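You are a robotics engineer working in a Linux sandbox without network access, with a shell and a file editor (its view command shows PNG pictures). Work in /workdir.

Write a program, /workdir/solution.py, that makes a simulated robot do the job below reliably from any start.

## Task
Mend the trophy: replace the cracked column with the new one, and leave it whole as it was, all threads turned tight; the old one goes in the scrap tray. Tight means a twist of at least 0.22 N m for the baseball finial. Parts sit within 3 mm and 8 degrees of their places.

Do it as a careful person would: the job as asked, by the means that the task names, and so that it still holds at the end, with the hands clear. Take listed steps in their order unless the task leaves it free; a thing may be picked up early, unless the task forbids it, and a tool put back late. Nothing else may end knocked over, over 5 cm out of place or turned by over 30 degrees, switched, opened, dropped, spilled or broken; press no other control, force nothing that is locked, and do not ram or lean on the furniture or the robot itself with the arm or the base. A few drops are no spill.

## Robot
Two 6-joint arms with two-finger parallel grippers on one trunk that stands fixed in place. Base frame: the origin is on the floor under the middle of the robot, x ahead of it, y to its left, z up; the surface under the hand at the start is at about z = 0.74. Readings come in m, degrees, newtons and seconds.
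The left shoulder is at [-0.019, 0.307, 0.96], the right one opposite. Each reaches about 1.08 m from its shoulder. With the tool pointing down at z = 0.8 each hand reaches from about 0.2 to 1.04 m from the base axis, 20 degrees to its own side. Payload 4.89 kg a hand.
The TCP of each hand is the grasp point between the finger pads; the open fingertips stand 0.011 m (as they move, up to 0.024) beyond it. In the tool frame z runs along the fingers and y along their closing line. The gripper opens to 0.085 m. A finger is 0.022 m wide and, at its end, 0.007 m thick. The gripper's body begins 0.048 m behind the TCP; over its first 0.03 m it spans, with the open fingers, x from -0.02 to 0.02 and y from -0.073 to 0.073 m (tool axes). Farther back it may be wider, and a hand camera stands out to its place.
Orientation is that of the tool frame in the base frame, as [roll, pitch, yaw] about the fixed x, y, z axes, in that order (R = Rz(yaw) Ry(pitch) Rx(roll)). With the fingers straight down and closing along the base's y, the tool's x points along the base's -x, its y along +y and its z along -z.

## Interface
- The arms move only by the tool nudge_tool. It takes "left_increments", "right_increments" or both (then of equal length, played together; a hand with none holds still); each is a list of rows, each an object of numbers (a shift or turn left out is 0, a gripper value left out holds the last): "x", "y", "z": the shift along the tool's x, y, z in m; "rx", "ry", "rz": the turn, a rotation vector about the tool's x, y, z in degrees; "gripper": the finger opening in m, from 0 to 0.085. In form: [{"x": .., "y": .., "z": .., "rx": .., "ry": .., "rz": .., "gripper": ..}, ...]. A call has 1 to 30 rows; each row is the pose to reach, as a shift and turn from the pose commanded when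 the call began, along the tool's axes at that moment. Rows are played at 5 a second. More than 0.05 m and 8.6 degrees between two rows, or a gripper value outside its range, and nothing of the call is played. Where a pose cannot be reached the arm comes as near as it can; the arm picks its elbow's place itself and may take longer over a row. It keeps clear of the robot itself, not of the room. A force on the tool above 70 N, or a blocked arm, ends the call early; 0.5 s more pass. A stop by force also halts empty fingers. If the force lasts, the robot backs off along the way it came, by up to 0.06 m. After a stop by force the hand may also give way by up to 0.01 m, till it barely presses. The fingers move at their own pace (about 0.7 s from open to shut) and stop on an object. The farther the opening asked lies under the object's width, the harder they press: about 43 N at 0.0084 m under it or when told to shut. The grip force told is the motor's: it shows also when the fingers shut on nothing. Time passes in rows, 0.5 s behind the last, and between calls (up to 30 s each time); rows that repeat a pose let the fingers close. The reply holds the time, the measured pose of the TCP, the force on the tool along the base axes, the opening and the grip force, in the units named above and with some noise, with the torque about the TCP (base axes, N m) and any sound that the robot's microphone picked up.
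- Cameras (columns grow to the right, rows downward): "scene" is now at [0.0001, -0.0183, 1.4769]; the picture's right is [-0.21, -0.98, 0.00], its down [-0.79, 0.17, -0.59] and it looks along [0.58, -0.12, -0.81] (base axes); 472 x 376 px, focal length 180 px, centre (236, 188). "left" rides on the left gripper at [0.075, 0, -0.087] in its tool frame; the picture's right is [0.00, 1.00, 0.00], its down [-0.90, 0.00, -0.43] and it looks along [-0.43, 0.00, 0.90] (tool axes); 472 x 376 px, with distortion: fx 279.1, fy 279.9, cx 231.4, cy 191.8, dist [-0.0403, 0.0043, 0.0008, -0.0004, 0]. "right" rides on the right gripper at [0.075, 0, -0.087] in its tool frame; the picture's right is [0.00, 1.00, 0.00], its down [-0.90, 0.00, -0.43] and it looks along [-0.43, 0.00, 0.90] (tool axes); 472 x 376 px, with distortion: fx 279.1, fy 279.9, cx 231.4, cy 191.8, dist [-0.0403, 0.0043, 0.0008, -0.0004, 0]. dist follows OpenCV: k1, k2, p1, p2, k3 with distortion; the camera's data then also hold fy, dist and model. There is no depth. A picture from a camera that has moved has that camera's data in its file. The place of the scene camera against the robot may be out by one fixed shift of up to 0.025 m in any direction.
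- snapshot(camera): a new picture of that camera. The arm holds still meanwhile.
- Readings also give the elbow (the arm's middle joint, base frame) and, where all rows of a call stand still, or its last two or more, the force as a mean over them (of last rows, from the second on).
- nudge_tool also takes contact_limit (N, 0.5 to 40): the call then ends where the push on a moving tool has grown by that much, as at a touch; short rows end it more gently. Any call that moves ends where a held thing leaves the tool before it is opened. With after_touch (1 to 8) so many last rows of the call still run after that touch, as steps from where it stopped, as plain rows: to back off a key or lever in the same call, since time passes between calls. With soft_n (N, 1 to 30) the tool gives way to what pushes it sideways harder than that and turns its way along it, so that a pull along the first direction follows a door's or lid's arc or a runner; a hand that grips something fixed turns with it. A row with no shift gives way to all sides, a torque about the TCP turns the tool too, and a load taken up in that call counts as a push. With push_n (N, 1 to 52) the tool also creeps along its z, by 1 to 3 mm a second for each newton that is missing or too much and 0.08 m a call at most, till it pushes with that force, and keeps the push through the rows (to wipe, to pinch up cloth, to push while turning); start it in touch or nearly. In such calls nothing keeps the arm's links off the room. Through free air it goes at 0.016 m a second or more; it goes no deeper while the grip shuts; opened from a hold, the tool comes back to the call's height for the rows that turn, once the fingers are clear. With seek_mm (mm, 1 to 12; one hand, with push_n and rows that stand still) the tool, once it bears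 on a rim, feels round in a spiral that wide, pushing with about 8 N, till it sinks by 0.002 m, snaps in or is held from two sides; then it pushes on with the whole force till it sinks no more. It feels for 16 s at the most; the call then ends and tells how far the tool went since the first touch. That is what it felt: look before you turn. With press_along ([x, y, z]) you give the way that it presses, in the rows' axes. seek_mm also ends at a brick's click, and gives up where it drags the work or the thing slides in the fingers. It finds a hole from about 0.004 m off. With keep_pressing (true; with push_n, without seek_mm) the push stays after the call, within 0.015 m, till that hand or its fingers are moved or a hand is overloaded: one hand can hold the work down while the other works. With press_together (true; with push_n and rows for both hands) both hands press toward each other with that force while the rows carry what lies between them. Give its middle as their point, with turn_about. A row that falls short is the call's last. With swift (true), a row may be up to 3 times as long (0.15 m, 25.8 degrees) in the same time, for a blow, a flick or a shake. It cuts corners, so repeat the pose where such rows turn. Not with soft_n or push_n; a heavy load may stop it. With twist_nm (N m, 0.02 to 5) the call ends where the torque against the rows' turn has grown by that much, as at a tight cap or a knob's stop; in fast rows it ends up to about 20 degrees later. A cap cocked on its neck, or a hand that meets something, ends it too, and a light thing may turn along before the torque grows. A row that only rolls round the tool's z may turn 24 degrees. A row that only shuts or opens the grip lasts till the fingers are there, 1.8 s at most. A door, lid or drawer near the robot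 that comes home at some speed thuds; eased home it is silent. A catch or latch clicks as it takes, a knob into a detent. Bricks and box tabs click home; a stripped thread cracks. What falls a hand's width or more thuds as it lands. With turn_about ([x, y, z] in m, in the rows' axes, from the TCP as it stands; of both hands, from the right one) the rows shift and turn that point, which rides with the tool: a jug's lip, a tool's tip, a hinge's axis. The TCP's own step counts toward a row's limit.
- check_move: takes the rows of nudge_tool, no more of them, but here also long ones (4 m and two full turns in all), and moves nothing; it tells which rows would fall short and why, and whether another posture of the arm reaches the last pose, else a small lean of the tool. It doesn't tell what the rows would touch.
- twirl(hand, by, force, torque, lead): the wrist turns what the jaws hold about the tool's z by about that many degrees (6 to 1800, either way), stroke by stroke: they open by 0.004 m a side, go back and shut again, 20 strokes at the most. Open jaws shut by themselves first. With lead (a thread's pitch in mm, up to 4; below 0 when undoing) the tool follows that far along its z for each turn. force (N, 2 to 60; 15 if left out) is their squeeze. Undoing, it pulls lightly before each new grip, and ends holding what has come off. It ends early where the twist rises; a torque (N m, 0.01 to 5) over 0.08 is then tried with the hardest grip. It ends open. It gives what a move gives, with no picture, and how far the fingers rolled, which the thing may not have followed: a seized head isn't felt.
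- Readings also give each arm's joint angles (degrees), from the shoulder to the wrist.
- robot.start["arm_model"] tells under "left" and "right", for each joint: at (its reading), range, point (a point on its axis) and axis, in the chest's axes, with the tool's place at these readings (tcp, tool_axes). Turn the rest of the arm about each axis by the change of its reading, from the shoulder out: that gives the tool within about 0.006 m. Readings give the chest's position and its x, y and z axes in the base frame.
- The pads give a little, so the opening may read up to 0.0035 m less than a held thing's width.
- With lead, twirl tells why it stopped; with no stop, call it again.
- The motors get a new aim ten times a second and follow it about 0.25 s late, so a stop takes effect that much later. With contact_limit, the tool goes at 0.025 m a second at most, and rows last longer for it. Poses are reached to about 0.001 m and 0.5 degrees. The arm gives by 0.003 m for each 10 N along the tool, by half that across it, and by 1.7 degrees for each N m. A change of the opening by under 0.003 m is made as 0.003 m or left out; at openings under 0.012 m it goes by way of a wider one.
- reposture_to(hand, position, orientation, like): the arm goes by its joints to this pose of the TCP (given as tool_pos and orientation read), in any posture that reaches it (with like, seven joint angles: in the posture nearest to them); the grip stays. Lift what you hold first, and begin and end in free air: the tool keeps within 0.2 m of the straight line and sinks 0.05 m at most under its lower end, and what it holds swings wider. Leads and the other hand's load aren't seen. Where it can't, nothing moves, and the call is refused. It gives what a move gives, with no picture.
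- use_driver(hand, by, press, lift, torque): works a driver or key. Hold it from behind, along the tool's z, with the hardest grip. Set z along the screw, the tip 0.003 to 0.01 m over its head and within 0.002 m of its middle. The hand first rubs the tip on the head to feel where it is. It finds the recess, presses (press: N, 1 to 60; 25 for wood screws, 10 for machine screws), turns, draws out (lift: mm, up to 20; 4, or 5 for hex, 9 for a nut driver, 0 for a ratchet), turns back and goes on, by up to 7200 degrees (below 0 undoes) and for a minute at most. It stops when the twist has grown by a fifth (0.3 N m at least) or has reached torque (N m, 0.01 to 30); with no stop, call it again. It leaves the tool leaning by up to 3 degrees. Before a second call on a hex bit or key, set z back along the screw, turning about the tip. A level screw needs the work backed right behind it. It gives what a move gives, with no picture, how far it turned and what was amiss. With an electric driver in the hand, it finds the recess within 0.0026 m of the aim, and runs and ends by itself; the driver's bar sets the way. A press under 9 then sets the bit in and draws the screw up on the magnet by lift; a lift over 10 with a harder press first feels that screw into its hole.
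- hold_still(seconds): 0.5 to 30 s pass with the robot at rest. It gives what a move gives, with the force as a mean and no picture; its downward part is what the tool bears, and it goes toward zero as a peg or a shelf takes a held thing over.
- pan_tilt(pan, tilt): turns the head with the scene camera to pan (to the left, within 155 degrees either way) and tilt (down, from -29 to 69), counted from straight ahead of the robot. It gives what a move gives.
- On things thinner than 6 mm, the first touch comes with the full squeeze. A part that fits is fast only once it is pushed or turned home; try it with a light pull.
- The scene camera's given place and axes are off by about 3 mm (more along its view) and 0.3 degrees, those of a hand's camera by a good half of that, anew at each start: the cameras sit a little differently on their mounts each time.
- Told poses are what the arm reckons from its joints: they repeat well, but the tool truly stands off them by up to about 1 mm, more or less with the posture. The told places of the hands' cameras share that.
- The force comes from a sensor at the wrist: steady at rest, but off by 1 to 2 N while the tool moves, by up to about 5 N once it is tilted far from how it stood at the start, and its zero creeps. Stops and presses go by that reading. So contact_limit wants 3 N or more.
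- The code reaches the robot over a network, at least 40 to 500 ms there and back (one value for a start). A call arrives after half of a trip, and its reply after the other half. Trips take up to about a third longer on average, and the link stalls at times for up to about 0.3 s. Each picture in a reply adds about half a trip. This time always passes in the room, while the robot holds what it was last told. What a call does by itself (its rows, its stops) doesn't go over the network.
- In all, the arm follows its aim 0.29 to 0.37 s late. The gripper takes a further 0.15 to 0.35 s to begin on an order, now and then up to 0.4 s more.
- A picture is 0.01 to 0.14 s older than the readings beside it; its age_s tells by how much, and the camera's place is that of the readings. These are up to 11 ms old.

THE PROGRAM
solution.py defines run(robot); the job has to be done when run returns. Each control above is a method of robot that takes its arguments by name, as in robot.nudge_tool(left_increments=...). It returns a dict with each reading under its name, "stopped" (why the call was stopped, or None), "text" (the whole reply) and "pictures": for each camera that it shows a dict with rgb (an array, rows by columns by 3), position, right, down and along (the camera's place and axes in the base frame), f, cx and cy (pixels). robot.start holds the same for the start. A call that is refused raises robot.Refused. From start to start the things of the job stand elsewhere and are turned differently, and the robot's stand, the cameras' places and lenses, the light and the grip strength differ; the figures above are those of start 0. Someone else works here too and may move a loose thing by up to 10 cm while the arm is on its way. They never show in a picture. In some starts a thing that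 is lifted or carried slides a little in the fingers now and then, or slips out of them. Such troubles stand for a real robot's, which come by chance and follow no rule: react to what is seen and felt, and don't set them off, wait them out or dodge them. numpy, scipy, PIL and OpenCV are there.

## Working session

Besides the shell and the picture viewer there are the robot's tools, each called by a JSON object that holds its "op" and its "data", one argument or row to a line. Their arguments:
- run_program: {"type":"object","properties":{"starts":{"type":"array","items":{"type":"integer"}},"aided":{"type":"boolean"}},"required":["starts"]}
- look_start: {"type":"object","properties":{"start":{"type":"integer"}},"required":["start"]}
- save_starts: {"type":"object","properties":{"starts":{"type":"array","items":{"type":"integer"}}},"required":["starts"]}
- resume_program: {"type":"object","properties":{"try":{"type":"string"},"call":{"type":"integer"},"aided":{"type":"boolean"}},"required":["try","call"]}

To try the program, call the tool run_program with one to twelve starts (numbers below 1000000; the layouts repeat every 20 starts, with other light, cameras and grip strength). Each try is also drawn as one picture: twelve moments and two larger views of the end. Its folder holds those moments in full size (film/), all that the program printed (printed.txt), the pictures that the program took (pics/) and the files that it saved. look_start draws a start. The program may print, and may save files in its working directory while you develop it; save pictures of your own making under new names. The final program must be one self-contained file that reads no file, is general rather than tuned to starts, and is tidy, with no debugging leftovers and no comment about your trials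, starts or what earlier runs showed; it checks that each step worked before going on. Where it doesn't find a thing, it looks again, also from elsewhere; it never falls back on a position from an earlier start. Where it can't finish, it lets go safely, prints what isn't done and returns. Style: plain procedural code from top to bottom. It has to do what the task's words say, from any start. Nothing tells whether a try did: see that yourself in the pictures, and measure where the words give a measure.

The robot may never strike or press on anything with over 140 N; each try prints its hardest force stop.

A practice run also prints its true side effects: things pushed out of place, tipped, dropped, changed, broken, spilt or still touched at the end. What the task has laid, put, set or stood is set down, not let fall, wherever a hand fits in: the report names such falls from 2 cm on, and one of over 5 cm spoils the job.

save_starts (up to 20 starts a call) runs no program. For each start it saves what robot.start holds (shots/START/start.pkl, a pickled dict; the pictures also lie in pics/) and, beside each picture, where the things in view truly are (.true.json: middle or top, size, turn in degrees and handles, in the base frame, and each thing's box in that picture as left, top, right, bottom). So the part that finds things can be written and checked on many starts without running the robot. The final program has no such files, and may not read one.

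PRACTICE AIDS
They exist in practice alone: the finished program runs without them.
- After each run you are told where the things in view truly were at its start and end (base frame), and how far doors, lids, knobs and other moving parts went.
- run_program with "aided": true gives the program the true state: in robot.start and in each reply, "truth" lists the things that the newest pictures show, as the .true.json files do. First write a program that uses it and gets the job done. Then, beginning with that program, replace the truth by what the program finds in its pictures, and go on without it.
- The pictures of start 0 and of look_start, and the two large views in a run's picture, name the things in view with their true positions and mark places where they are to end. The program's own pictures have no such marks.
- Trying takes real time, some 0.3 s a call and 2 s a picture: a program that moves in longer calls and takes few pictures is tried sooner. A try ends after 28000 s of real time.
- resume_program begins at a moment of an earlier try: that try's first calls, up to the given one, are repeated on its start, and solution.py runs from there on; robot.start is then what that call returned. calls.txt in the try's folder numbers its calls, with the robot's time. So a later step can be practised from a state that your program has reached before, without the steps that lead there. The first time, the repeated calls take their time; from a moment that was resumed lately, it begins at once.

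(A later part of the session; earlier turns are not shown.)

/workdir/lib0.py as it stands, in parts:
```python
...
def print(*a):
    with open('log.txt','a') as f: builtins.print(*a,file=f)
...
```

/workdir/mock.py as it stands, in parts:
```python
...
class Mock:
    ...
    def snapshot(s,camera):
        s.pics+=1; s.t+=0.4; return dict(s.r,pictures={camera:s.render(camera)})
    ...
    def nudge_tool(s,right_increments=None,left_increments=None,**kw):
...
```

```bash
cd /workdir; cat src/50_find* src/55_grip*
```

```text
# ---------------------------------------------------------------- telling where the parts are

def in_hand(position, axes):
    """The held part in the base frame, with the tool at a pose."""
    return body(S.held.name, position + axes @ S.held.foot, axes @ S.held.axes)


def note_grip(thing, position, axes):
    """Notes how a part lies in the hand."""
    S.held = body(thing.name, axes.T @ (thing.foot - position), axes.T @ thing.axes)
    if thing.shape.two_faced and S.held.axes[2, 2] > 0:
        S.held = flipped(S.held)


def flipped(thing):
    return body(thing.name, thing.foot + thing.shape.height * thing.axes[:, 2], thing.axes * [-1, 1, -1])


def others_than(view, bodies):
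    """The known things that may hide some bodies in a picture."""
    known = trophy_bodies() + list(S.loose.values()) + ([in_hand(*view.tool)] if S.held else [])
    return [thing for thing in known if thing.name not in [own.name for own in bodies]]


def likeness(views, bodies, others):
    return np.mean([[1, 1, -1] @ agreement(view, bodies, others)[:, 0] for view in views])


def note_trophy(bodies):
    yaw = S.trophy[2] + wrap(bearing(bodies[0].axes[:, 0]) - S.trophy[2], 180)
    S.trophy = np.array([*bodies[0].foot[:2], yaw])


def turn_base(views, turns):
    """Corrects the trophy's yaw by one of some turns, if the pictures show its base."""
    others = others_than(views[0], trophy_bodies()[:1])
    scores = [likeness(views, [body("base", seat("rod"), turned(S.trophy[2] + turn))], others) for turn in turns]
    if max(scores) > 0.9:
        S.trophy[2] += turns[np.argmax(scores)]


def see_trophy(view):
    """Whether the trophy shows near its known place, which is then corrected."""
    turn_base([view], np.arange(-30, 31, 2.0))
    bodies = trophy_bodies()
    others = others_than(view, bodies)
    bodies, share = fit([view], slide([view], bodies, others, 0.009)[0], others, [0.002, 0.002, 0, 0, 0, 0.01])
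    LOG("see_trophy", (bodies[0].foot[:2] - S.trophy[:2]) * 1000, bearing(bodies[0].axes[:, 0]), share, likeness([view], bodies, others))
    if share < 0.52 or likeness([view], bodies, others) < 0.7:
        return False
    note_trophy(bodies)
    return True


def with_handles(views, thing, others, trust=0.002):
    """The urn, turned about its axis to where its handles show; any other part as it is.
    trust tells how much a degree of turning counts against a sighting."""
    if thing.name != URN:
        return thing
    yaws = np.arange(-90.0, 90.0)
    axes = thing.axes @ np.array([turned(yaw) for yaw in yaws])
    along = np.vstack([np.gradient(half, axis=0) for half in np.split(HANDLES, 2)])
    points, along = [np.einsum("yij,kj->yki", axes, v).reshape(-1, 3) for v in (HANDLES, along)]
    points += thing.foot
    scores = -trust * np.abs(yaws)
    for view in views:
        across = 0.0045 * unit(np.cross(along, points - view.position))
        on, left, right = [sample(view.maps["gold"], project(view, points + side * across)) for side in (0, 1, -1)]
        score = (on - (left + right) / 2) * shown(view, points, [thing, *others])
        scores += np.convolve(score.reshape(len(yaws), -1).sum(1), np.ones(3) / 3, "same")
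    LOG("handles", yaws[scores.argmax()], scores.max())
    return body(URN, thing.foot, axes[scores.argmax()]) if scores.max() > 0.8 else thing


def see_part(view, thing):
    """The part as it shows near where it is thought to lie, or None."""
    others = others_than(view, [thing])
    leeway = [0.003, 0.003, 0, 0, 0, 0] if tilt(thing) < 1 else [0.003, 0.003, 0.0002, 0.002, 0.002, 0.05]
    starts = [thing], slide([view], [thing], others, 0.015)[0]
    bodies, share = max((fit([view], start, others, leeway) for start in starts), key=lambda result: result[1])
    LOG("see_part", thing.name, (bodies[0].foot - thing.foot) * 1000, share, likeness([view], bodies, others))
    if share < 0.45 or likeness([view], bodies, others) < 0.55:
        return None
    return with_handles([view], bodies[0], others)


def alike(first, second, shift, angle):
    """Whether two sightings of a part differ by less than a shift and a tilt."""
    return (np.linalg.norm(middle(first) - middle(second)) < shift
            and first.axes[:, 2] @ second.axes[:, 2] > np.cos(np.radians(angle)))


def see_held(view):
    """Whether the held part shows in the fingers. Notes how it lies there, for it may have slid."""
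    thing, axes = in_hand(*view.tool), view.tool[1]
    ray, hinge = unit(middle(thing) - view.position), axes[:, 1]
    def jumps(depths, shifts, turns):
        return [(a * ray + b * np.cross(ray, hinge), turn * hinge) for a, b, turn in product(depths, shifts, turns)]
    near = jumps((-0.004, 0, 0.004), (-0.001, 0.001), (-0.05, 0, 0.05))
    for first in (jumps([0], np.linspace(-0.008, 0.008, 9), (-0.12, 0, 0.12)),
                 jumps((-0.006, 0, 0.006, 0.012, 0.018), np.linspace(-0.015, 0.015, 13), (-0.4, 0, 0.4)),
                 jumps((0, 0.01), np.linspace(-0.02, 0.02, 15), np.linspace(-1.8, 1.8, 19))):
        (seen,), share = best_fit([view], [thing], [], [0.003, 0.0003, 0.003, 0.01, 0.03, 0], axes, first, near, near)
        LOG("see_held", thing.name, (middle(seen) - middle(thing)) @ axes * 1000, np.degrees(np.cross(thing.axes[:, 2], seen.axes[:, 2]) @ axes), share)
        if share > (0.5 if thing.name == DISC else 0.62):
            if thing.name == FINIAL and alike(seen, thing, 0.003, 4.5):  # a ball shows little of its depth and tilt
                (seen,), _ = fit([view], [thing], [], [0.003, 0.003, 0, 0, 0, 0])
            note_grip(with_handles([view], seen, [], 0.12), *view.tool)
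            return True
    return False


def on_rod(view, name):
    """Whether a part shows on the rod, on top of the others. Notes the finial's height."""
    below = [thing for thing in trophy_bodies() if thing.name != name]
    if abs(max(thing.foot[2] + thing.shape.height for thing in below[1:] if thing.name != "rod")
           - TABLE - SHAPES[name].seat) > 0.001:
        return False
    start, loose = np.array([*S.trophy[:2], TABLE + SHAPES[name].seat]), name == FINIAL
    aside = np.linspace(-0.002, 0.002, 3)
    shifts = np.outer(np.linspace(0, THREAD, 5), UP) if loose else np.array(list(product(aside, aside, [0])))
    jumps, leeway = [(shift, (0, 0, 0)) for shift in shifts], [0.0003, 0.0003, 0.003 * loose, 0, 0, 0]
    bodies, share = best_fit([view], [body(name, start)], below, leeway, np.eye(3), jumps)
    LOG("on_rod", name, (bodies[0].foot - start) * 1000, share, likeness([view], bodies, below))
    if share < 0.48 or likeness([view], bodies, below) < 0.45:
        return False
    if loose:
        S.unscrewed = np.clip(bodies[0].foot[2] - start[2], 0, THREAD)
    return True


def along_sight(view, points, height):
    """Where the lines of sight through some points have a given height."""
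    rays = points - view.position
    return view.position + rays * (height - view.position[2]) / rays[..., 2:]


def patches(view, name, spot):
    """Places where a picture shows a part's colour that no known thing accounts for; first those that are
    of the right size and near a spot."""
    shape, step, found = SHAPES[name], 0.004, []
    grid = table_grid(step)
    pixels = project(view, grid)
    colour = sample(view.maps[shape.colour], pixels) * (inland(grid) > 0.015)
    colour *= ((grid - view.position) @ view.axes[:, 2] > 0.05) & (pixels[..., 1] < 0.58 * view.size[1])  # no fingers
    for height in np.arange(TABLE, min(TABLE + 0.28, view.position[2]), 0.012):
        left = colour > 0.4
        colour[left] *= distance(along_sight(view, grid[left], height), ("table", name)) > 0.006
    angles = step ** 2 * (view.position[2] - TABLE) / np.linalg.norm(grid - view.position, axis=-1) ** 3
    for level in (0.4, 0.9):
        mask = cv2.morphologyEx((colour > level).astype(np.uint8), cv2.MORPH_CLOSE, np.ones((3, 3), np.uint8))
        count, labels = cv2.connectedComponents(cv2.morphologyEx(mask, cv2.MORPH_OPEN, np.ones((3, 3), np.uint8)))
        for patch in (labels == label for label in range(1, count)):
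            place = np.average(grid[patch], 0, angles[patch])
            place = along_sight(view, place, TABLE + min(shape.height, shape.width) / 2)
            area = angles[patch].sum() * ((place - view.position) ** 2).sum()
            size = area / (shape.width * max(shape.width, shape.height))
            if 0.1 < size < 3 and all(np.linalg.norm(place - other) > 0.02 for _, other in found):
                found.append((abs(np.log(size / 0.8)) + 4 * np.linalg.norm((place - spot)[:2]), place))
    return [place for _, place in sorted(found, key=lambda item: item[0])]


def blueness(views, thing):
    """The share of a part's surface that is deep blue, as the new column is and the faded one is not."""
    points = [circle(radius, height, 24) for radius, height in zip(thing.shape.radii[::9], thing.shape.heights[::9])]
    points = thing.foot + np.vstack(points) @ thing.axes.T
    blue = [sample(view.maps["blue"], project(view, points))[shown(view, points, [thing])] for view in views]
    return (np.concatenate([*blue, [0]]) > 0.99).mean()


def identify(views, name, spots):
    """The part as it lies, any way up, if the pictures show it near their spots; else None."""
    shape, guesses = SHAPES[name], []
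    others = others_than(views[0], [body(name, spots[0])])
    near_base = max(box_gaps(spots[0], S.trophy, BASE)[:2]) < 0.015
    for floor, tip in product((0, BASE[2])[:1 + near_base], range(0, 91 if shape.two_faced else 181, 15)):
        for yaw in np.linspace(0, 360, int(20 * np.sin(np.radians(tip))) + 1, endpoint=False):
            thing = body(name, np.zeros(3), turned(yaw) @ Rotation.from_euler("y", tip, degrees=True).as_matrix())
            height = TABLE + floor + middle(thing)[2] - underside(thing)
            thing.foot += np.mean([along_sight(*pair, height) for pair in zip(views, spots)], axis=0) - middle(thing)
            guesses.append(slide(views, [thing], others, 0.02))
    guesses.sort(key=lambda guess: -guess[1])
    leeway = [0.003, 0.003, 0.003, 0.1, 0.1, 0.1]
    fits = [fit(views, fit(views, bodies, others, leeway)[0], others, leeway) for bodies, _ in guesses[:16]]
    bodies, share = max(fits, key=lambda result: result[1] + 0.3 * likeness(views, result[0], others))
    jumps = [(sign * 0.002 * axis, (0, 0, 0)) for sign in (-1, 1) for axis in np.eye(3)]
    jumps += [(np.zeros(3), 0.1 * flat(yaw)) for yaw in range(0, 360, 45)]
    (thing,), share = best_fit(views, bodies, others, leeway, np.eye(3), [(0, (0, 0, 0))] + jumps, jumps)
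    LOG("identify", name, middle(thing), tilt(thing), underside(thing), share, likeness(views, [thing], others), blueness(views, thing))
    pale = name == DISC
    if share < 0.57 or likeness(views, [thing], others) < 0.95 - 0.3 * pale or underside(thing) < TABLE - 0.006:
        return None
    if distance(middle(thing), ("table", "tray", name)) < 0:  # that is a piece of something else
        return None
    if name == OLD and blueness(views, thing) > 0.2 or name == NEW and blueness(views, thing) < 0.03:
        return None
    if shape.two_faced and tilt(thing) > 90:
        thing = flipped(thing)
    if tilt(thing) < 6 and abs(thing.foot[2] - TABLE) < 0.003:
        thing = body(name, [*middle(thing)[:2], TABLE])
    return with_handles(views, thing, others)


# ---------------------------------------------------------------- choosing grips and places

def grid_of(*values):
    return np.array(list(product(*values)), float).T


def poses_at(point, heading, lean=0.0, bank=0.0):
    return np.stack(np.broadcast_arrays(*point, heading, lean, bank), -1).astype(float)


def way_back(poses):
    """The step from each pose back to where the hand's straight approach to it begins."""
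    return -APPROACH * frame(poses)[1][..., 2]


def usual_grips(thing):
    """Poses in which the hand holds an upright part by its rim, and what speaks against each."""
    shape = thing.shape
    turns = np.arange(0.0, 360.0, 10)
    askew = np.abs(wrap(turns, 180)) * (thing.name == URN)  # the urn's handles belong between the fingers
    headings, askew = bearing(thing.axes[:, 0]) + turns[askew < 35], askew[askew < 35]
    a, tip = np.radians(shape.lean), finger_reach(shape.width - 0.003)
    below = tip * np.cos(a) + 0.011 * np.sin(a)
    ahead = tip * np.sin(a) - 0.011 * np.cos(a) + 0.0055 if shape.lean else 0.0
    poses = shifted(poses_at(thing.foot, headings, shape.lean), (shape.hold + below) * UP - ahead * flat(headings))
    return poses, 12 * askew


def other_grips(thing, lengthwise):
    """The same for a part that lies in any way: grips across its axis, by which it can be stood up,
    or along its axis, by which it can only be moved."""
    shape = thing.shape
    around, lean, depth, aside = grid_of(range(0, 360, 12), [0] if lengthwise else range(-180, 180, 10),
                                         (0.005, 0.011, 0.018), (-0.005, 0, 0.005))
    axes = thing.axes @ frame(poses_at(np.zeros(3), around, lean, 90.0 * lengthwise))[1]
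    width, height = (shape.height, shape.height / 2) if lengthwise else (shape.width, shape.waist)
    position = (thing.foot + height * thing.axes[:, 2] + aside[:, None] * axes[..., 0]
                - (finger_reach(width - 0.003) - depth)[:, None] * axes[..., 2])
    keep = axes[:, 2, 2] < -0.3
    poses, lean, depth, aside = pose_of(position[keep], axes[keep]), lean[keep], depth[keep], aside[keep]
    lean = wrap(lean, 180 if shape.two_faced else 360)
    stood = np.clip(lean, *LEANS)
    sine, cosine = np.sin(np.radians(stood)), np.cos(np.radians(stood))
    corner = height - depth * cosine - 0.011 * np.abs(sine) - aside * sine
    cost = (400 + 1500 * lengthwise + 10 * np.abs(lean - stood) + 6000 * np.maximum(0.001 - corner, 0)
            + 4000 * (0.018 - depth + np.abs(aside)) + np.abs(poses[:, 5]) + 0.01 * poses[:, 4] ** 2)
    return poses, cost


def fits_round(poses, thing, width, opening):
    """Which grips keep the hand above the table, and the fingers off the urn's handles."""
    position, axes = frame(poses)
    spheres = np.vstack([hand_spheres(width), hand_spheres(opening)])
    fine = (position[:, 2:] + axes[:, 2] @ spheres[:, :3].T - spheres[:, 3]).min(1) > TABLE - 0.0005
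    if thing.name == URN:
        x, y, z = np.einsum("pki,pij->jpk", thing.foot + HANDLES @ thing.axes.T - position[:, None], axes)
        fine &= ~((np.abs(x) < 0.0155) & (np.abs(y) > width / 2 - 0.006) & (z < finger_reach(width) + 0.004)).any(1)
    return fine


def plan_grip(thing):
    """The best grip on a loose part: its pose, the part's width in it, the opening to come with,
    and whether it is the usual one. None if the fingers cannot get at the part."""
    shape, plans = thing.shape, []
    kinds = [(usual_grips(thing), shape.width, True)] * bool(tilt(thing) < 4)
    kinds += [(other_grips(thing, False), shape.width, False), (other_grips(thing, True), shape.height, False)]
    for (poses, cost), width, usual in kinds:
        for spare, extra in ((0.026, 0), (0.01, 60)):
            opening = min(width + spare, 0.085)
            fine = np.flatnonzero(fits_round(poses, thing, width, opening))
            fine = fine[np.argsort(cost[fine])[:400]]
            if len(fine):
                best, total = choose(poses[fine], way_back(poses[fine]), opening, [thing.name], cost[fine])
                plans.append((total + extra, poses[fine[best]], width, opening, usual))
        if plans and min(plan[0] for plan in plans) < 400:
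            break
    cost, *plan = min(plans, key=lambda plan: plan[0], default=[UNFIT])
    LOG("plan_grip", thing.name, cost, *plan)
    return plan if cost < UNFIT else None


def carry_poses(point, headings):
    """Poses that have the held part as upright as the hand can hold it, with its underside at a point."""
    x, y, z = S.held.axes[:, 2]
    lean, bank = np.clip(np.degrees(np.arctan2(-x, -z)), *LEANS), np.degrees(np.arcsin(np.clip(y, -1, 1)))
    lean, bank = (lean, bank) if abs(bank) < 45 else (0.0, 0.0)
    thing = in_hand(*frame([0, 0, 0, 0, lean, bank]))
    ahead, left, _ = middle(thing)
    return shifted(poses_at(point, headings, lean, bank),
                   -ahead * flat(headings) - left * flat(headings + 90) - underside(thing) * UP)


def wide():
    return min(S.grip_width + 0.028, 0.085)


def placing(spot):
    """The best heading for setting the held part down at a spot, and its cost."""
    headings = np.arange(0.0, 360.0, 10.0)
    poses = carry_poses(spot, headings)
    best, cost = choose(poses, way_back(poses), wide())
    return headings[best], cost


def parking_place():
    """A free spot for the held part: near the trophy, easy to reach and well away from the table's edge."""
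    spots = table_grid(0.02).reshape(-1, 3)
    gap = np.minimum(distance(spots + 0.01 * UP, ["table"]), inland(spots))
    reach = np.linalg.norm((spots - S.arm.base)[:, :2], axis=1)
    cost = (np.linalg.norm(spots[:, :2] - S.trophy[:2], axis=1) + 5 * np.maximum(0.11 - gap, 0) + 10 * (gap < 0.06)
            + 2 * np.maximum(np.abs(reach - 0.56) - 0.1, 0) + 2 * np.maximum(0.16 - inland(spots), 0))
    for pose in S.blocked:
        cost += 0.3 * (np.linalg.norm(spots - pose[:3], axis=1) < 0.1)
    def effort(i):
        heading, setting = placing(spots[i])
        poses, taking = usual_grips(body(S.held.name, spots[i], turned(heading)))
        return 500 * cost[i] + setting + choose(poses, way_back(poses), wide(), cost=taking)[1]
    best = min(np.argsort(cost)[:90:2], key=effort)
    if gap[best] < 0.06 or placing(spots[best])[1] >= UNFIT:
        raise Trouble(f"there is no free place on the table for the {S.held.name}")
    return spots[best]


def viewpoint(spot, distances, anew=False):
    """A pose from which the hand's camera has a clear sight of a spot; anew, from another side than now."""
    heading, lean, far = grid_of(range(0, 360, 20), (-20, 0, 20), distances)
    poses = poses_at(spot, heading, lean)
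    axes = frame(poses)[1]
    poses = shifted(poses, -far[:, None] * axes[..., 2])
    sight = spot + np.linspace(0.05, 1, 16)[:, None, None] * (poses[:, :3] + axes @ S.camera[0] - spot)
    cost = 600 * far + 0.7 * np.abs(lean - (20 if min(distances) < 0.2 else 0))
    cost += 2000 * np.maximum(0.025 - distance(sight, ["table"]), 0).sum(0)
    cost += 3 * anew * np.maximum(100 - np.abs(wrap(heading - pose_of(*S.aim)[3])), 0)
    best, cost = choose(poses, np.zeros(3), 0.085, cost=cost)
    return poses[best] if cost < UNFIT else None
```

```bash
cd /workdir; sed -n 1,330p src/60_job.py
```

```text
# ---------------------------------------------------------------- looking around

def look_at(spot, distances=(0.34,), anew=False):
    """A picture of a spot by the empty hand's camera, or from where the hand is if it cannot get there."""
    pose = viewpoint(np.array(spot, float), distances, anew)
    if pose is not None:
        travel(pose, 0.085)
    return look()


def overviews(spot):
    """Pictures of a spot from two sides, and then of the whole table, going outward from there."""
    places = [S.table[:2] + place for place in product((-0.17, 0.08), (-0.42, -0.14, 0.14, 0.42))]
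    places.sort(key=lambda place: np.linalg.norm(place - spot[:2]))
    for number, (x, y) in enumerate([spot[:2]] * 2 + places):
        yield look_at([x, y, TABLE], (0.36, 0.42), anew=number == 1)


def survey():
    """Parks the left arm, and finds the table and what stands on it with the head's camera."""
    position, axes = told_pose("left")
    shift = axes.T @ (np.array([0.40, 0.50, 1.20]) - position)
    count = int(np.ceil(np.linalg.norm(shift) / 0.045))
    S.reply = S.robot.nudge_tool(left_increments=[row(shift * (i + 1) / count) for i in range(count)])
    finders = {"table": find_table, "leaflet": find_leaflet, "tray": find_tray, "trophy": find_trophy}
    view = make_view(S.robot.start, "scene")
    for y, pan in ((-0.55, -12), (-0.6, 5), (0.1, -25), (-0.55, -12), (None, None)):
        for name in list(finders):
            setattr(S, name, finders[name](view))
            if getattr(S, name) is not None:
                del finders[name]
        LOG("survey", S.table, S.leaflet, S.tray, S.trophy)
        if y is None or not finders:
            break
        travel(upright_pose([0.42, y, 1.22], 0))
        S.reply = S.robot.pan_tilt(pan=pan, tilt=52)
        view = look("scene")
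    for name in set(finders) - {"leaflet"}:
        raise Trouble(f"the {name} was not found")
    make_view(S.robot.start, "right")
    rough = S.trophy.copy()
    locate_trophy()
    offset = np.append((S.trophy - rough)[:2], 0)  # by this much the head's camera is out
    for place in (S.table, S.leaflet, S.tray):
        if place is not None and np.linalg.norm(offset) < 0.04:
            place += offset


def locate_trophy():
    """Measures the trophy's place from above, and with it how the hand's camera is mounted. Gives a picture."""
    loose = list(S.loose.values())
    for view in overviews(S.trophy):
        results = []
        for radius in (0.04, 0.13):
            bodies = trophy_bodies()
            for share in (1, 0.25, 0.08):
                bodies, score = slide([view], bodies, loose, share * radius)
            results.append((score, bodies))
        score, bodies = max(results, key=lambda result: result[0])
        LOG("locate", score)
        if score < 0.7:
            continue
        note_trophy(bodies)
        views, mounting = [view], S.mounting
        for height, roll in ((0.29, -110), (0.29, 25), (0.28, 160)):
            travel(upright_pose(seat("rod") + height * UP, roll), 0.085)
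            views.append(look())
        for _ in range(3):
            turn_base(views, np.arange(-90, 90, 3.0))
            bodies, share = fit(views, trophy_bodies(), loose, [0.005, 0.005, 0, 0, 0, 0.05],
                                camera_leeway=[0.002] * 3 + [0.0007] * 3)
            note_trophy(bodies)
            LOG("calibrate", S.trophy, share, S.mounting * 1000)
            if share > 0.68:
                break
        if share > 0.55:
            return views[-1]
        S.mounting = mounting
    raise Trouble("the trophy was not found")


def locate_tray():
    for view in overviews(S.tray):
        place = find_tray(view)
        if place is not None:
            S.tray = place
            LOG("tray", place)
            return
    raise Trouble("the scrap tray was not found")


def inspect(name, spot):
    """Looks at a spot from two sides. Tells whether the part lies there, and notes how."""
    views, spots = [], []
    for anew in (False, True):
        views.append(look_at(spot, (0.11, 0.16, 0.22, 0.3), anew))
        nearby = [patch for patch in patches(views[-1], name, spot) if np.linalg.norm(patch - spot) < 0.07]
        spot = nearby[0] if nearby else spot
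        spots.append(spot)
    thing = identify(views, name, spots)
    if thing is not None:
        S.loose[name] = thing
    return thing is not None


def search(name):
    """Finds a part whose place is not known, beginning where it went missing."""
    tried = []
    on_base = [seat("cup") + side * 0.045 * flat(S.trophy[2]) + 0.045 * UP for side in (-1, 1)]
    for number, view in enumerate(overviews(S.spot)):
        for patch in patches(view, name, S.spot)[:3] + on_base * (number == 1 and S.mishaps > 0):
            if all(np.linalg.norm(patch - other) > 0.025 for other in tried):
                tried.append(patch)
                if inspect(name, patch):
                    return
    raise Trouble(f"the {name} was not found")


# ---------------------------------------------------------------- handling the parts

def over_rod():
    return seat("rod") + (ROD_TOP + 0.016) * UP


def check_trophy():
    view = look()
    if not see_trophy(view):
        raise Trouble("the trophy is not as it was expected")
    return view


def grasp(thing, width):
    if not close_to(width):
        raise Trouble(f"the fingers missed the {thing.name}")
    note_grip(thing, *told_pose())


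def set_down(spot):
    """Sets the held part down on the table or in the tray, as upright as the grip allows."""
    heading, name = placing(spot)[0], S.held.name
    travel(carry_poses(spot + 0.04 * UP, heading))
    view = look()
    height = 0.02 if see_held(view) else 0.04
    if spot[2] > TABLE:
        around = spot + circle(0.04, 0, 24)
        around = around[shown(view, around, [in_hand(*view.tool)])]
        if (sample(view.maps["red"], project(view, around)) < 0.3).sum() > len(around) / 4:
            raise Trouble("the scrap tray is not below the hand")
    follow(leg(pose_of(*S.aim), nearest_turn(carry_poses(spot + height * UP, heading))))
    if feel(-(height + 0.006) * UP, 4, slack=0.009) > height:
        raise Trouble(f"something is in the way of the {name}")
    thing = in_hand(*told_pose())
    open_to(wide())
    shift_by(-APPROACH * S.aim[1][:, 2])
    thing = see_part(look(), body(name, [*middle(thing)[:2], spot[2]], turned(bearing(thing.axes[:, 0]))))
    if thing is None:
        raise Trouble(f"the {name} does not stand where it was set down")
    S.loose[name] = thing


def nearest_turn(pose):
    heading = pose_of(*S.aim)[3]
    return np.r_[pose[:3], heading + wrap(pose[3] - heading), pose[4:]]


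def check_loose(name):
    """Looks for a loose part where it was. Gives how far it is from there."""
    before = S.loose.pop(name)
    thing = see_part(look(), before)
    if thing is None:
        raise Trouble(f"the {name} is not where it was")
    S.loose[name] = thing
    twist = Rotation.from_matrix(before.axes.T @ thing.axes).magnitude()
    return middle(thing) - middle(before), np.degrees(twist)


def take_up(name):
    """Lifts a loose part. Tells whether it is held in the usual grip."""
    for _ in range(4):
        plan = plan_grip(S.loose[name])
        if plan is None:
            gaps = {other: body_distance(middle(S.loose[name]), S.loose[other]) for other in S.loose if other != name}
            S.obstacle = min((other for other in gaps if gaps[other] < 0.1), key=gaps.get, default=None)
            del S.loose[name]  # it is looked for anew
            raise Trouble(f"the fingers cannot get at the {name}")
        pose, width, opening, usual = plan
        way = -way_back(pose)
        travel(shifted(pose, -way), opening)
        moved, twist = check_loose(name)
        if np.linalg.norm(moved) < 0.008 and twist < 5:
            break
    else:
        raise Trouble(f"the {name} does not lie still")
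    pose = shifted(pose, moved)
    trim(pose[:3] - way)
    shift_by(0.4 * way)
    left = feel(pose[:3] - told_pose()[0], 6)
    if np.linalg.norm(check_loose(name)[0]) > 0.005 or left > 0.004:
        raise Trouble(f"the fingers do not go round the {name}")
    trim(pose[:3])
    grasp(S.loose.pop(name), width)
    shift_by(0.04 * UP, 0.01)
    see_held(look())
    return usual


def fetch(name):
    """Takes up a loose part, upright and in the usual grip. One that lies otherwise is first stood up."""
    for _ in range(5):
        if take_up(name):
            return
        set_down(parking_place())
    raise Trouble(f"the {name} does not get upright")


def take_off(name):
    """Lifts the uppermost part off the rod."""
    rise = over_rod() - seat(name)
    thing = body(name, seat(name), turned(S.trophy[2]))
    opening = min(thing.shape.width + 0.026, 0.085)
    if name == URN:
        travel(upright_pose(over_rod() + 0.04 * UP, wrist_roll()), opening)
        thing = with_handles([check_trophy()], thing, [])
    poses, cost = usual_grips(thing)
    best, cost = choose(poses, rise, opening, ["trophy"], cost)
    if cost >= UNFIT:
        raise Trouble(f"the hand cannot get at the {name}")
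    offset = poses[best, :3] - seat(name)
    travel(shifted(poses[best], rise), opening)
    check_trophy()
    trim(over_rod() + offset)
    shift_by(0.03 * UP - rise)
    check_trophy()
    trim(seat(name) + offset + 0.03 * UP)
    if feel(-0.03 * UP, 6) > 0.004:
        raise Trouble(f"something is in the fingers' way beside the {name}")
    trim(seat(name) + offset)
    grasp(body(name, seat(name), thing.axes), thing.shape.width)
    S.stack.pop()
    if feel(rise, 12) > 0.005:
        raise Trouble(f"the {name} does not come up the rod")
    view = look()
    see_trophy(view)
    see_held(view)


def bring_over_rod(heading):
    """Brings the held part upright over the rod's tip, by sight of both. heading is a function,
    since the part may turn out to lie otherwise in the hand."""
    name = S.held.name
    travel(carry_poses(over_rod() + 0.02 * UP + 0.03 * flat(heading() + 90) - 0.03 * flat(heading()), heading()))
    if not see_held(check_trophy()):
        raise Trouble(f"the {name} cannot be made out in the fingers")
    for _ in range(3):
        pose = carry_poses(over_rod(), heading())
        if tilt(in_hand(*frame(pose))) > 1.5:
            raise Trouble(f"the {name} lies too crooked in the fingers")
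        travel(pose)
        before = S.held
        see_held(look())
        if alike(S.held, before, 0.002, 2.0) and abs(wrap(heading() - pose[3])) < 3.5:
            return
    raise Trouble(f"the {name} does not stay put in the fingers")


def lower_onto_rod(depth):
    """Lowers the held part gently until the rod is some depth inside it. Where it lands on the rod's tip
    instead, tries all around that place."""
    foot, heading = S.held.foot, pose_of(*S.aim)[3]
    for miss in np.vstack([np.zeros(3), circle(0.0015, 0, 6), circle(0.003, 0, 8)]):
        S.held.foot = foot + miss @ S.aim[1]
        above = carry_poses(seat("rod") + (ROD_TOP + 0.004) * UP, heading)[:3]
        trim(above)
        feel(-(depth + 0.009) * UP, 3, step=0.001)
        LOG("probe", miss * 1000, (in_hand(*told_pose()).foot - seat("rod") - ROD_TOP * UP) * 1000)
        if rod_inside() > depth:
            return
        shift_by((above[2] - told_pose()[0][2]) * UP)
    raise Trouble(f"the {S.held.name} does not go onto the rod")


def rod_inside():
    """How far the held part's underside is below the rod's tip."""
    return TABLE + ROD_TOP - in_hand(*told_pose()).foot[2]


def urn_heading():
    """The heading that has the held urn's handles along the base."""
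    return S.trophy[2] - bearing(in_hand(*frame(carry_poses(over_rod(), 0.0))).axes[:, 0])


def put_on(name):
    """Slides the held part down the rod to its place."""
    turns = np.arange(0.0, 360.0, 180 if name == URN else 10)
    start = urn_heading if name == URN else float
    best, cost = choose(carry_poses(seat(name), start() + turns), over_rod() - seat(name), wide(), ["trophy"],
                        turns * (name == URN))
    if cost >= UNFIT:
        raise Trouble(f"the hand cannot bring the {name} to its place")
    bring_over_rod(lambda: start() + turns[best])
    lower_onto_rod(0.008)
    length = ROD_TOP - SHAPES[name].seat
    feel((rod_inside() - length + 0.006) * UP, 10)
    if feel((rod_inside() - length - 0.005) * UP, 5, slack=0.0075, step=0.002) > 0.011:
        raise Trouble(f"the {name} does not go down the rod")
    open_to(wide())
    S.stack.append(name)
    shift_by(over_rod() - seat(name) + 0.01 * UP)


# ---------------------------------------------------------------- the finial's thread

def grip_finial(roll, low=False):
    """Takes the finial on the rod by its ball. Low, the fingertips also bear on the urn."""
    position = usual_grips(body(FINIAL, seat(FINIAL)))[0][0, :3]
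    if told_pose()[0][2] < position[2] - 0.005:
        trim(position)
    if abs(roll - wrist_roll()) > 2:
        roll_by(roll - wrist_roll())
    if low:
        open_to(0.042)
        trim(position - 0.009 * UP)
        shift_by(-0.012 * UP, 0.002, contact_limit=8)
    else:
        trim(position)
    if not close_to(SHAPES[FINIAL].width):
        raise Trouble("the fingers missed the finial")
```

```bash
cd /workdir; sed -n 331,610p src/60_job.py; cat src/90_dev.py; cat x9.py
```

```text
def let_go_finial():
    play([row((0, 0, -0.0003 * S.reply["right_force"][2]))])
    open_to(0.048)
    S.aim = told_pose()


def lower_over_finial(roll):
    travel(upright_pose(seat("rod") + 0.29 * UP, roll), 0.06)
    check_trophy()
    position = usual_grips(body(FINIAL, seat(FINIAL)))[0][0, :3]
    trim(np.r_[position[:2], told_pose()[0][2]])
    if feel(position - told_pose()[0], 6) > 0.004:
        raise Trouble("something is in the fingers' way beside the finial")


def twists(angle, count, **options):
    """Turns in small steps, and gives the torque after each."""
    torques = []
    while len(torques) < count and abs(wrist_roll() + angle) < 168:
        roll_by(angle, **options)
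        torques.append(abs(S.reply["right_wrist_torque"][2]))
    return torques


def loosen():
    """Breaks the tight finial loose, pressing the trophy to the table. The low grip is for a stubborn one."""
    for low in (False, True) * 4 + (False,):
        grip_finial(160, low)
        play([row((0, 0, 0.003 if low else 0.004))] * 2)
        torques = twists(-8, 5)
        LOG("loosen", low, torques)
        let_go_finial()
        if not low and np.mean(torques[-2:]) < 0.16:
            S.tight = False
            return
    raise Trouble("the finial does not come loose")


def unscrew():
    """Undoes the finial and lifts it off. Until the thread is nearly out, the trophy is pressed to the table."""
    lower_over_finial(160)
    if S.tight:
        loosen()
    play([row()] * 3)
    weightless = S.reply["right_mean force"][2]
    for _ in range(13):
        grip_finial(165)
        S.unscrewed = min(S.unscrewed + PITCH * 330 / 360, THREAD)
        if S.unscrewed < THREAD - 0.002:
            play([row()] * 2, push_n=15)
            roll_by(-330, push_n=15)
            let_go_finial()
            continue
        roll_by(-330, -PITCH * 330 / 360)
        for pulls in (1, 2, 3):
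            play([row((0, 0, -0.0015))] * 3)
            if S.reply["right_mean force"][2] < weightless - 2.0:
                break
        else:
            note_grip(body(FINIAL, seat(FINIAL) + 0.0045 * UP), *told_pose())
            S.stack.pop()
            if feel(0.025 * UP, 6) > 0.005:
                raise Trouble("the finial does not come off the rod")
            see_trophy(look())
            return
        play([row((0, 0, 0.0015 * pulls))])
        open_to(0.048)
    raise Trouble("the finial does not come off its thread")


def start_thread():
    """Sets the held finial on the rod and gives it a first turn about its own axis."""
    bring_over_rod(lambda: upright_pose(over_rod(), -160)[3])
    if abs(pose_of(*S.aim)[4]) > 8:
        raise Trouble("the finial lies too crooked in the fingers")
    lower_onto_rod(0.0023)
    foot = seat("rod") + (ROD_TOP - rod_inside()) * UP
    follow(carry_poses(foot, pose_of(*S.aim)[3] - np.arange(0, 321, 8.0)), push_n=5, twist_nm=0.25)
    LOG("finial turned", rod_inside())
    if rod_inside() < 0.003:
        raise Trouble("the finial does not take the thread")
    S.unscrewed = THREAD - PITCH
    let_go_finial()
    S.stack.append(FINIAL)
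    shift_by(0.045 * UP)


def screw_home():
    """Screws the finial home, pressing the trophy to the table, until the torque is well over what is asked."""
    lower_over_finial(-165)
    for _ in range(14):
        grip_finial(-165)
        push, step, limit = (15, 12, 0.15) if S.unscrewed < 0.003 else (5, 23.5, 0.2)
        play([row()] * 2, push_n=push)
        stopped = roll_by(330, step=step, twist_nm=limit, push_n=push)
        S.unscrewed = max(S.unscrewed - PITCH * (wrist_roll() + 165) / 360, 0.0)
        torques = twists(8, 5, push_n=15) if stopped else []
        LOG("torques", torques)
        let_go_finial()
        if len(torques) >= 4 and sorted(torques)[-2] > 0.3:
            S.tight = True
            open_to(0.085)
            shift_by(0.05 * UP)
            return
    raise Trouble("the finial does not get tight")


# ---------------------------------------------------------------- the job

def scrapped():
    thing = S.loose.get(OLD)
    return bool(thing) and max(box_gaps(middle(thing), S.tray, TRAY)[:2]) < -0.015 and underside(thing) < TABLE + 0.012


def lost_parts():
    return [name for name in [OLD] + WHOLE if name not in S.stack and name not in S.loose]


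def clear_away(name):
    """Takes the uppermost part off the trophy and stands it on the table."""
    unscrew() if name == FINIAL else take_off(name)
    set_down(parking_place())


def move_aside(name):
    """Moves a loose part that lies in the way of another."""
    S.obstacle = None
    take_up(name)
    set_down(parking_place())


def scrap(name):
    """Stands the cracked column in the tray."""
    S.fallen = None
    locate_tray()
    take_off(name) if name in S.stack else fetch(name)
    set_down(np.array([*S.tray[:2], TABLE + TRAY_FLOOR]))


def check_seated(name, slack):
    """Makes sure that a part sits in its place, and that the urn's handles lie along the base."""
    view = check_trophy()
    if not on_rod(view, name):
        raise Trouble(f"the {name} is not seen in its place")
    if URN in S.stack:
        urn = body(URN, seat(URN), turned(S.trophy[2]))
        if abs(wrap(bearing(with_handles([view], urn, others_than(view, [urn])).axes[:, 0]) - S.trophy[2])) > slack:
            S.unwanted = URN
            raise Trouble("the urn's handles do not lie along the base")


def mount(name):
    """Puts the next part on the trophy."""
    S.unwanted = S.fallen = None
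    fetch(name)
    if name == FINIAL:
        start_thread()
    else:
        put_on(name)
        check_seated(name, 4.5)


def tighten(name):
    """Turns the finial tight, and makes sure that it has come down onto the urn."""
    screw_home()
    reckoned = S.unscrewed
    check_seated(name, 6.5)
    if S.unscrewed > (0.002 if reckoned > 0.002 else 0.0035):
        S.unwanted = name
        raise Trouble("the finial got tight before it was home")


def back_off():
    """Gets the hand clear, and sets down what it holds."""
    position, axes = told_pose()
    S.aim = position, axes
    if not S.held and S.reply["right_gripper_width"] < 0.06:
        open_to(min(S.reply["right_gripper_width"] + 0.026, 0.085))
    if S.trophy is not None:
        lowest = in_hand(position, axes).foot if S.held else position - 0.04 * UP
        at_rod = np.linalg.norm(lowest[:2] - S.trophy[:2]) < 0.04
        rise = (over_rod()[2] if at_rod else TABLE + (0.04 if S.held else 0.1)) - lowest[2]
        if rise > 0.002 and feel(rise * UP, 8) > 0.01 and S.held and at_rod:
            S.stack.append(S.held.name)
            open_to(wide())
            feel(rise * UP, 8)
    if S.held:
        set_down(parking_place())


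def regroup(name):
    """After a mishap with a part: gets clear, and finds out anew how the trophy stands."""
    back_off()
    view = look_at(seat("rod") + 0.1 * UP, (0.2, 0.24))
    S.stack += [lost for lost in lost_parts() if on_rod(view, lost)][:1]
    if not see_trophy(view):
        view = locate_trophy()
    if S.stack[-1:] == [name] and not on_rod(view, name):
        S.stack.pop()
    if S.fallen in S.stack and S.unwanted is None:  # it has slid down the rod, and is put on anew
        S.unwanted = S.fallen
    S.in_doubt = None


def next_step():
    """The step that comes next as things stand, and the part that it is about."""
    if S.in_doubt:
        return regroup, S.in_doubt
    if lost_parts():
        return search, lost_parts()[0]
    if S.obstacle:
        return move_aside, S.obstacle
    if S.unwanted in S.stack and S.stack[-1] != OLD:
        return clear_away, S.stack[-1]
    if not scrapped() or S.fallen == OLD:
        return scrap, OLD
    if S.stack != WHOLE:
        return mount, WHOLE[len(S.stack)]
    if not S.tight:
        return tighten, FINIAL
    return None, None


def mend():
    """Does step after step until the job is done or one of them has failed too often."""
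    failures = Counter()
    S.spot = S.trophy
    while True:
        step, name = next_step()
        if step is None:
            return
        LOG("STEP", step.__name__, name)
        try:
            step(name)
        except Trouble as trouble:
            print(f"Mishap: {trouble}.")
            LOG("TROUBLE", trouble)
            failures[step, name] += 1
            if failures[step, name] > (2 if step is search else 7):
                raise
            if step not in (regroup, search):
                S.spot = told_pose()[0]
            S.blocked = S.blocked[-5:] + [pose_of(*told_pose())]
            S.in_doubt, S.mishaps = name, S.mishaps + 1


def run(robot):
    S.robot, S.reply = robot, robot.start
    S.arm, S.aim = measure_arm(robot.start), told_pose()
    position, axes = camera_of(robot.start["pictures"]["right"])
    S.camera = S.aim[1].T @ (position - S.aim[0]), S.aim[1].T @ axes
    S.mounting, S.table_tone, S.blocked, S.mishaps = np.zeros(6), {}, [], 0
    S.table = S.leaflet = S.tray = S.trophy = S.held = S.fallen = S.in_doubt = S.obstacle = None
    S.stack, S.loose, S.unwanted = [OLD] + WHOLE[1:], {}, OLD
    S.tight, S.unscrewed = True, 0.0

    try:
        survey()
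        mend()
        print("The trophy is mended, and the cracked column is in the scrap tray.")
    except (Trouble, robot.Refused) as trouble:
        undone = ["scrapping the cracked column"] * (not scrapped())
        undone += [f"mounting the {name}" for name in WHOLE if name not in S.stack or OLD in S.stack]
        print(f"Stopped: {trouble}. Not done: {', '.join(undone + ['the last tightening and check'])}.")
    for _ in range(3):
        try:
            back_off()
            shift_by(max(TABLE + 0.38 - told_pose()[0][2], 0.001) * UP)
            return
        except Trouble as trouble:
            print(f"The hand did not get clear: {trouble}.")


import pickle as _pickle, time as _time, inspect as _inspect, copy as _copy
_D = SimpleNamespace(n=0, seen={}, t0=_time.time(), calls=0)
def LOG(*a):
    with open("log.txt", "a") as f:
        print(*[np.round(x, 4 if np.abs(x).max(initial=0) < 3 else 1).tolist() if isinstance(x, (np.ndarray, float, np.floating)) else x for x in a], file=f)
def _truth(reply):
    out = []
    for t in reply.get("truth", []):
        if "centre" not in t: continue
        now = (*t["centre"], t["yaw"], t["tilt"])
        if _D.seen.get(t["name"]) != now:
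            out.append("%s %s y%s t%s" % (t["name"].split()[-1] if "column" not in t["name"] else t["name"], t["centre"], t["yaw"], t["tilt"]))
        _D.seen[t["name"]] = now
    if out: LOG("      =", "; ".join(out))
def _where():
    names = [f.function for f in _inspect.stack(0)[2:]]
    return ".".join([n for n in names if n not in ("look", "play", "follow", "run", "persist", "<module>", "overviews")][:2][::-1])
def LOG_PLAY(rows, options):
    r = S.reply; _D.calls += 1
    last = {k: round(v, 4) for k, v in rows[-1].items() if abs(v) > 1e-4}
    LOG("  play", r["clock"], _where(), len(rows), last, options or "", "|", np.round(pose_of(*told_pose())[:3], 4).tolist(), np.round(pose_of(*told_pose())[3:], 1).tolist(), "F", r.get("right_mean force") or r["right_force"],
        "T", r["right_wrist_torque"], "w", r["right_gripper_width"], "j7", r["right_joint angles"][6], "err", (1000 * (told_pose()[0] - S.aim[0])).round(1), "STOP " + r["stopped"] if r["stopped"] else "")
    for l in r["text"].split("\n"):
        if l.strip() and not l.startswith(("chest", "head", "left_", "right_", "clock", "right joints allow", "left joints allow")): LOG("      |", l[:300])
    _truth(r)
def LOG_LOOK(camera, reply):
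    _D.n += 1
    name = "%03d_%s_%s_%s" % (_D.n, _where(), camera, (S.held.name if S.held else "none").replace(" ", "-"))
    state = {k: v for k, v in vars(S).items() if k not in ("robot", "reply", "top")}
    state["reply"] = {k: v for k, v in S.reply.items() if k not in ("pictures", "arm_model", "truth")}
    if _D.n < 4 or camera == "scene": state["top"] = getattr(S, "top", None)
    _pickle.dump((reply["pictures"][camera], reply.get("truth"), state), open(name + ".pkl", "wb"))
    LOG("LOOK", name, "real", round(_time.time() - _D.t0), "cpu", round(_time.process_time()))
    _truth(reply)


def mend():
    def base():
        t = {t["name"]: t for t in S.reply["truth"]}.get("trophy base")
        return (t["yaw"], t["tilt"]) if t else None
    lower_over_finial(160)
    loosen()
    first = True
    for push, ecc in ((0, 0.0012), (8, 0.0012), (15, 0.0012), (15, 0.002), (8, 0.002), (0, 0.002)):
        y = [base()]; F = []
        true = S.trophy.copy()
        for k in range(3):
            S.trophy[:2] = true[:2] + ecc * flat(upright_pose(over_rod(), 165)[3])[:2]
            grip_finial(165)
            if push:
                play([row()] * 2, push_n=push)
                roll_by(-330, push_n=push)
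            else:
                roll_by(-330, -PITCH * 330 / 360)
            F.append(S.reply["right_force"])
            y.append(base())
            S.unscrewed += PITCH * 330 / 360
            let_go_finial()
        S.trophy = true
        shift_by(0.045 * UP); lower_over_finial(-165)
        z = [base()]
        for k in range(3):
            grip_finial(-165)
            play([row()] * 2, push_n=5)
            roll_by(330, push_n=5, twist_nm=0.15)
            S.unscrewed -= PITCH * 330 / 360
            z.append(base())
            let_go_finial()
        print(push, ecc, y, F, "back", z, S.reply["clock"])
        shift_by(0.045 * UP); lower_over_finial(160)
```

```bash
cd /workdir; ls runs | tail -15; ls runs/020_start207 | head; cat runs/020_start207/printed.txt | head -40; wc -l runs/020_start207/calls.txt; sed -n 370,460p runs/020_start207/calls.txt | cut -c1-200
```

```text
019_start57
019_start58
019_start59
020_start200
020_start201
020_start202
020_start203
020_start204
020_start205
020_start206
020_start207
020_start208
020_start209
020_start210
020_start211
calls.txt
film
film.png
pics
printed.txt
solution.py
Mishap: the new column cannot be made out in the fingers.
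Mishap: the column ring slipped out of the fingers.
Mishap: the marble disc slipped out of the fingers.
Mishap: the urn slipped out of the fingers.
Mishap: something is in the way of the urn.
Mishap: something is in the way of the urn.
Mishap: something is in the way of the urn.
Mishap: something is in the way of the urn.
Mishap: something is in the way of the urn.
Mishap: something is in the way of the urn.
Mishap: something is in the way of the urn.
Mishap: something is in the way of the urn.
Mishap: something is in the way of the urn.
Stopped: something is in the way of the urn. Not done: mounting the urn, mounting the finial, the last tightening and check.
The hand did not get clear: something is in the way of the urn.
The hand did not get clear: something is in the way of the urn.
The hand did not get clear: something is in the way of the urn.
455 runs/020_start207/calls.txt
370 814.2 s nudge_tool
371 814.4 s snapshot
372 815.9 s nudge_tool
373 816.1 s snapshot
374 817.4 s nudge_tool
375 818.6 s nudge_tool
376 822.1 s nudge_tool
377 822.3 s snapshot
378 824.4 s nudge_tool
379 826.2 s nudge_tool
380 826.4 s snapshot
381 833.4 s nudge_tool
382 833.6 s snapshot
383 835.5 s nudge_tool
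384 836.9 s nudge_tool
385 838.1 s nudge_tool
386 839.5 s nudge_tool
387 843.8 s nudge_tool
388 844.0 s snapshot
389 845.9 s nudge_tool
390 847.3 s nudge_tool
391 848.5 s nudge_tool
392 849.9 s nudge_tool
393 857.4 s nudge_tool
394 860.1 s nudge_tool
395 860.3 s snapshot
396 862.1 s nudge_tool
397 863.5 s nudge_tool
398 864.7 s nudge_tool
399 866.1 s nudge_tool
400 873.5 s nudge_tool
401 875.8 s nudge_tool
402 876.0 s snapshot
403 878.0 s nudge_tool
404 879.5 s nudge_tool
405 880.6 s nudge_tool
406 882.1 s nudge_tool
407 889.6 s nudge_tool
408 892.4 s nudge_tool
409 892.6 s snapshot
410 894.5 s nudge_tool
411 895.8 s nudge_tool
412 897.0 s nudge_tool
413 898.4 s nudge_tool
414 902.8 s nudge_tool
415 903.0 s snapshot
416 905.1 s nudge_tool
417 906.5 s nudge_tool
418 907.6 s nudge_tool
419 909.1 s nudge_tool
420 914.6 s nudge_tool
421 914.8 s snapshot
422 916.6 s nudge_tool
423 918.0 s nudge_tool
424 919.1 s nudge_tool
425 920.6 s nudge_tool
426 928.1 s nudge_tool
427 930.7 s nudge_tool
428 930.9 s snapshot
429 933.3 s nudge_tool
430 934.7 s nudge_tool
431 935.8 s nudge_tool
432 937.3 s nudge_tool
433 942.3 s nudge_tool
434 942.5 s snapshot
435 944.2 s nudge_tool
436 945.7 s nudge_tool
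437 946.9 s nudge_tool
438 948.4 s nudge_tool
439 950.1 s nudge_tool
440 950.4 s snapshot
441 952.4 s nudge_tool
442 953.8 s nudge_tool
443 954.9 s nudge_tool
444 956.4 s nudge_tool
445 958.0 s nudge_tool
446 958.2 s snapshot
447 960.2 s nudge_tool
448 961.7 s nudge_tool
449 962.9 s nudge_tool
450 964.3 s nudge_tool
451 965.7 s nudge_tool
452 965.9 s snapshot
453 967.9 s nudge_tool
454 969.3 s nudge_tool
455 970.5 s nudge_tool
```

```bash
cd /workdir; cp solution.py old/sol_020.py; cat > solution.py <<'EOF'
import numpy as np
from scipy.spatial.transform import Rotation
def run(robot):
    r = robot.start
    def show(tag, r):
        print(tag, r["right_tool_pos"], r["right_orientation"], r.get("right_mean force"), r["right_force"], r["right_wrist_torque"], r["right_gripper_width"], r.get("stopped"), r["right_joint angles"])
    show("start", r)
    p = robot.snapshot(camera="right")
    print([ (t["name"], t.get("centre"), t.get("tilt"), t.get("yaw")) for t in p.get("truth", [])])
    p = robot.snapshot(camera="scene")
    print([ (t["name"], t.get("centre"), t.get("tilt"), t.get("yaw")) for t in p.get("truth", [])])
    axes = Rotation.from_euler("xyz", r["right_orientation"], degrees=True).as_matrix()
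    for i in range(14):
        d = axes.T @ np.array([0, 0, -0.002])
        r = robot.nudge_tool(right_increments=[dict(x=d[0], y=d[1], z=d[2])] * 3)
        show(i, r)
        if r["right_force"][2] > 25: break
    p = robot.snapshot(camera="scene")
    print([ (t["name"], t.get("centre"), t.get("tilt"), t.get("yaw")) for t in p.get("truth", [])])
    print(r["text"])
EOF
```

```text
(no output)
```

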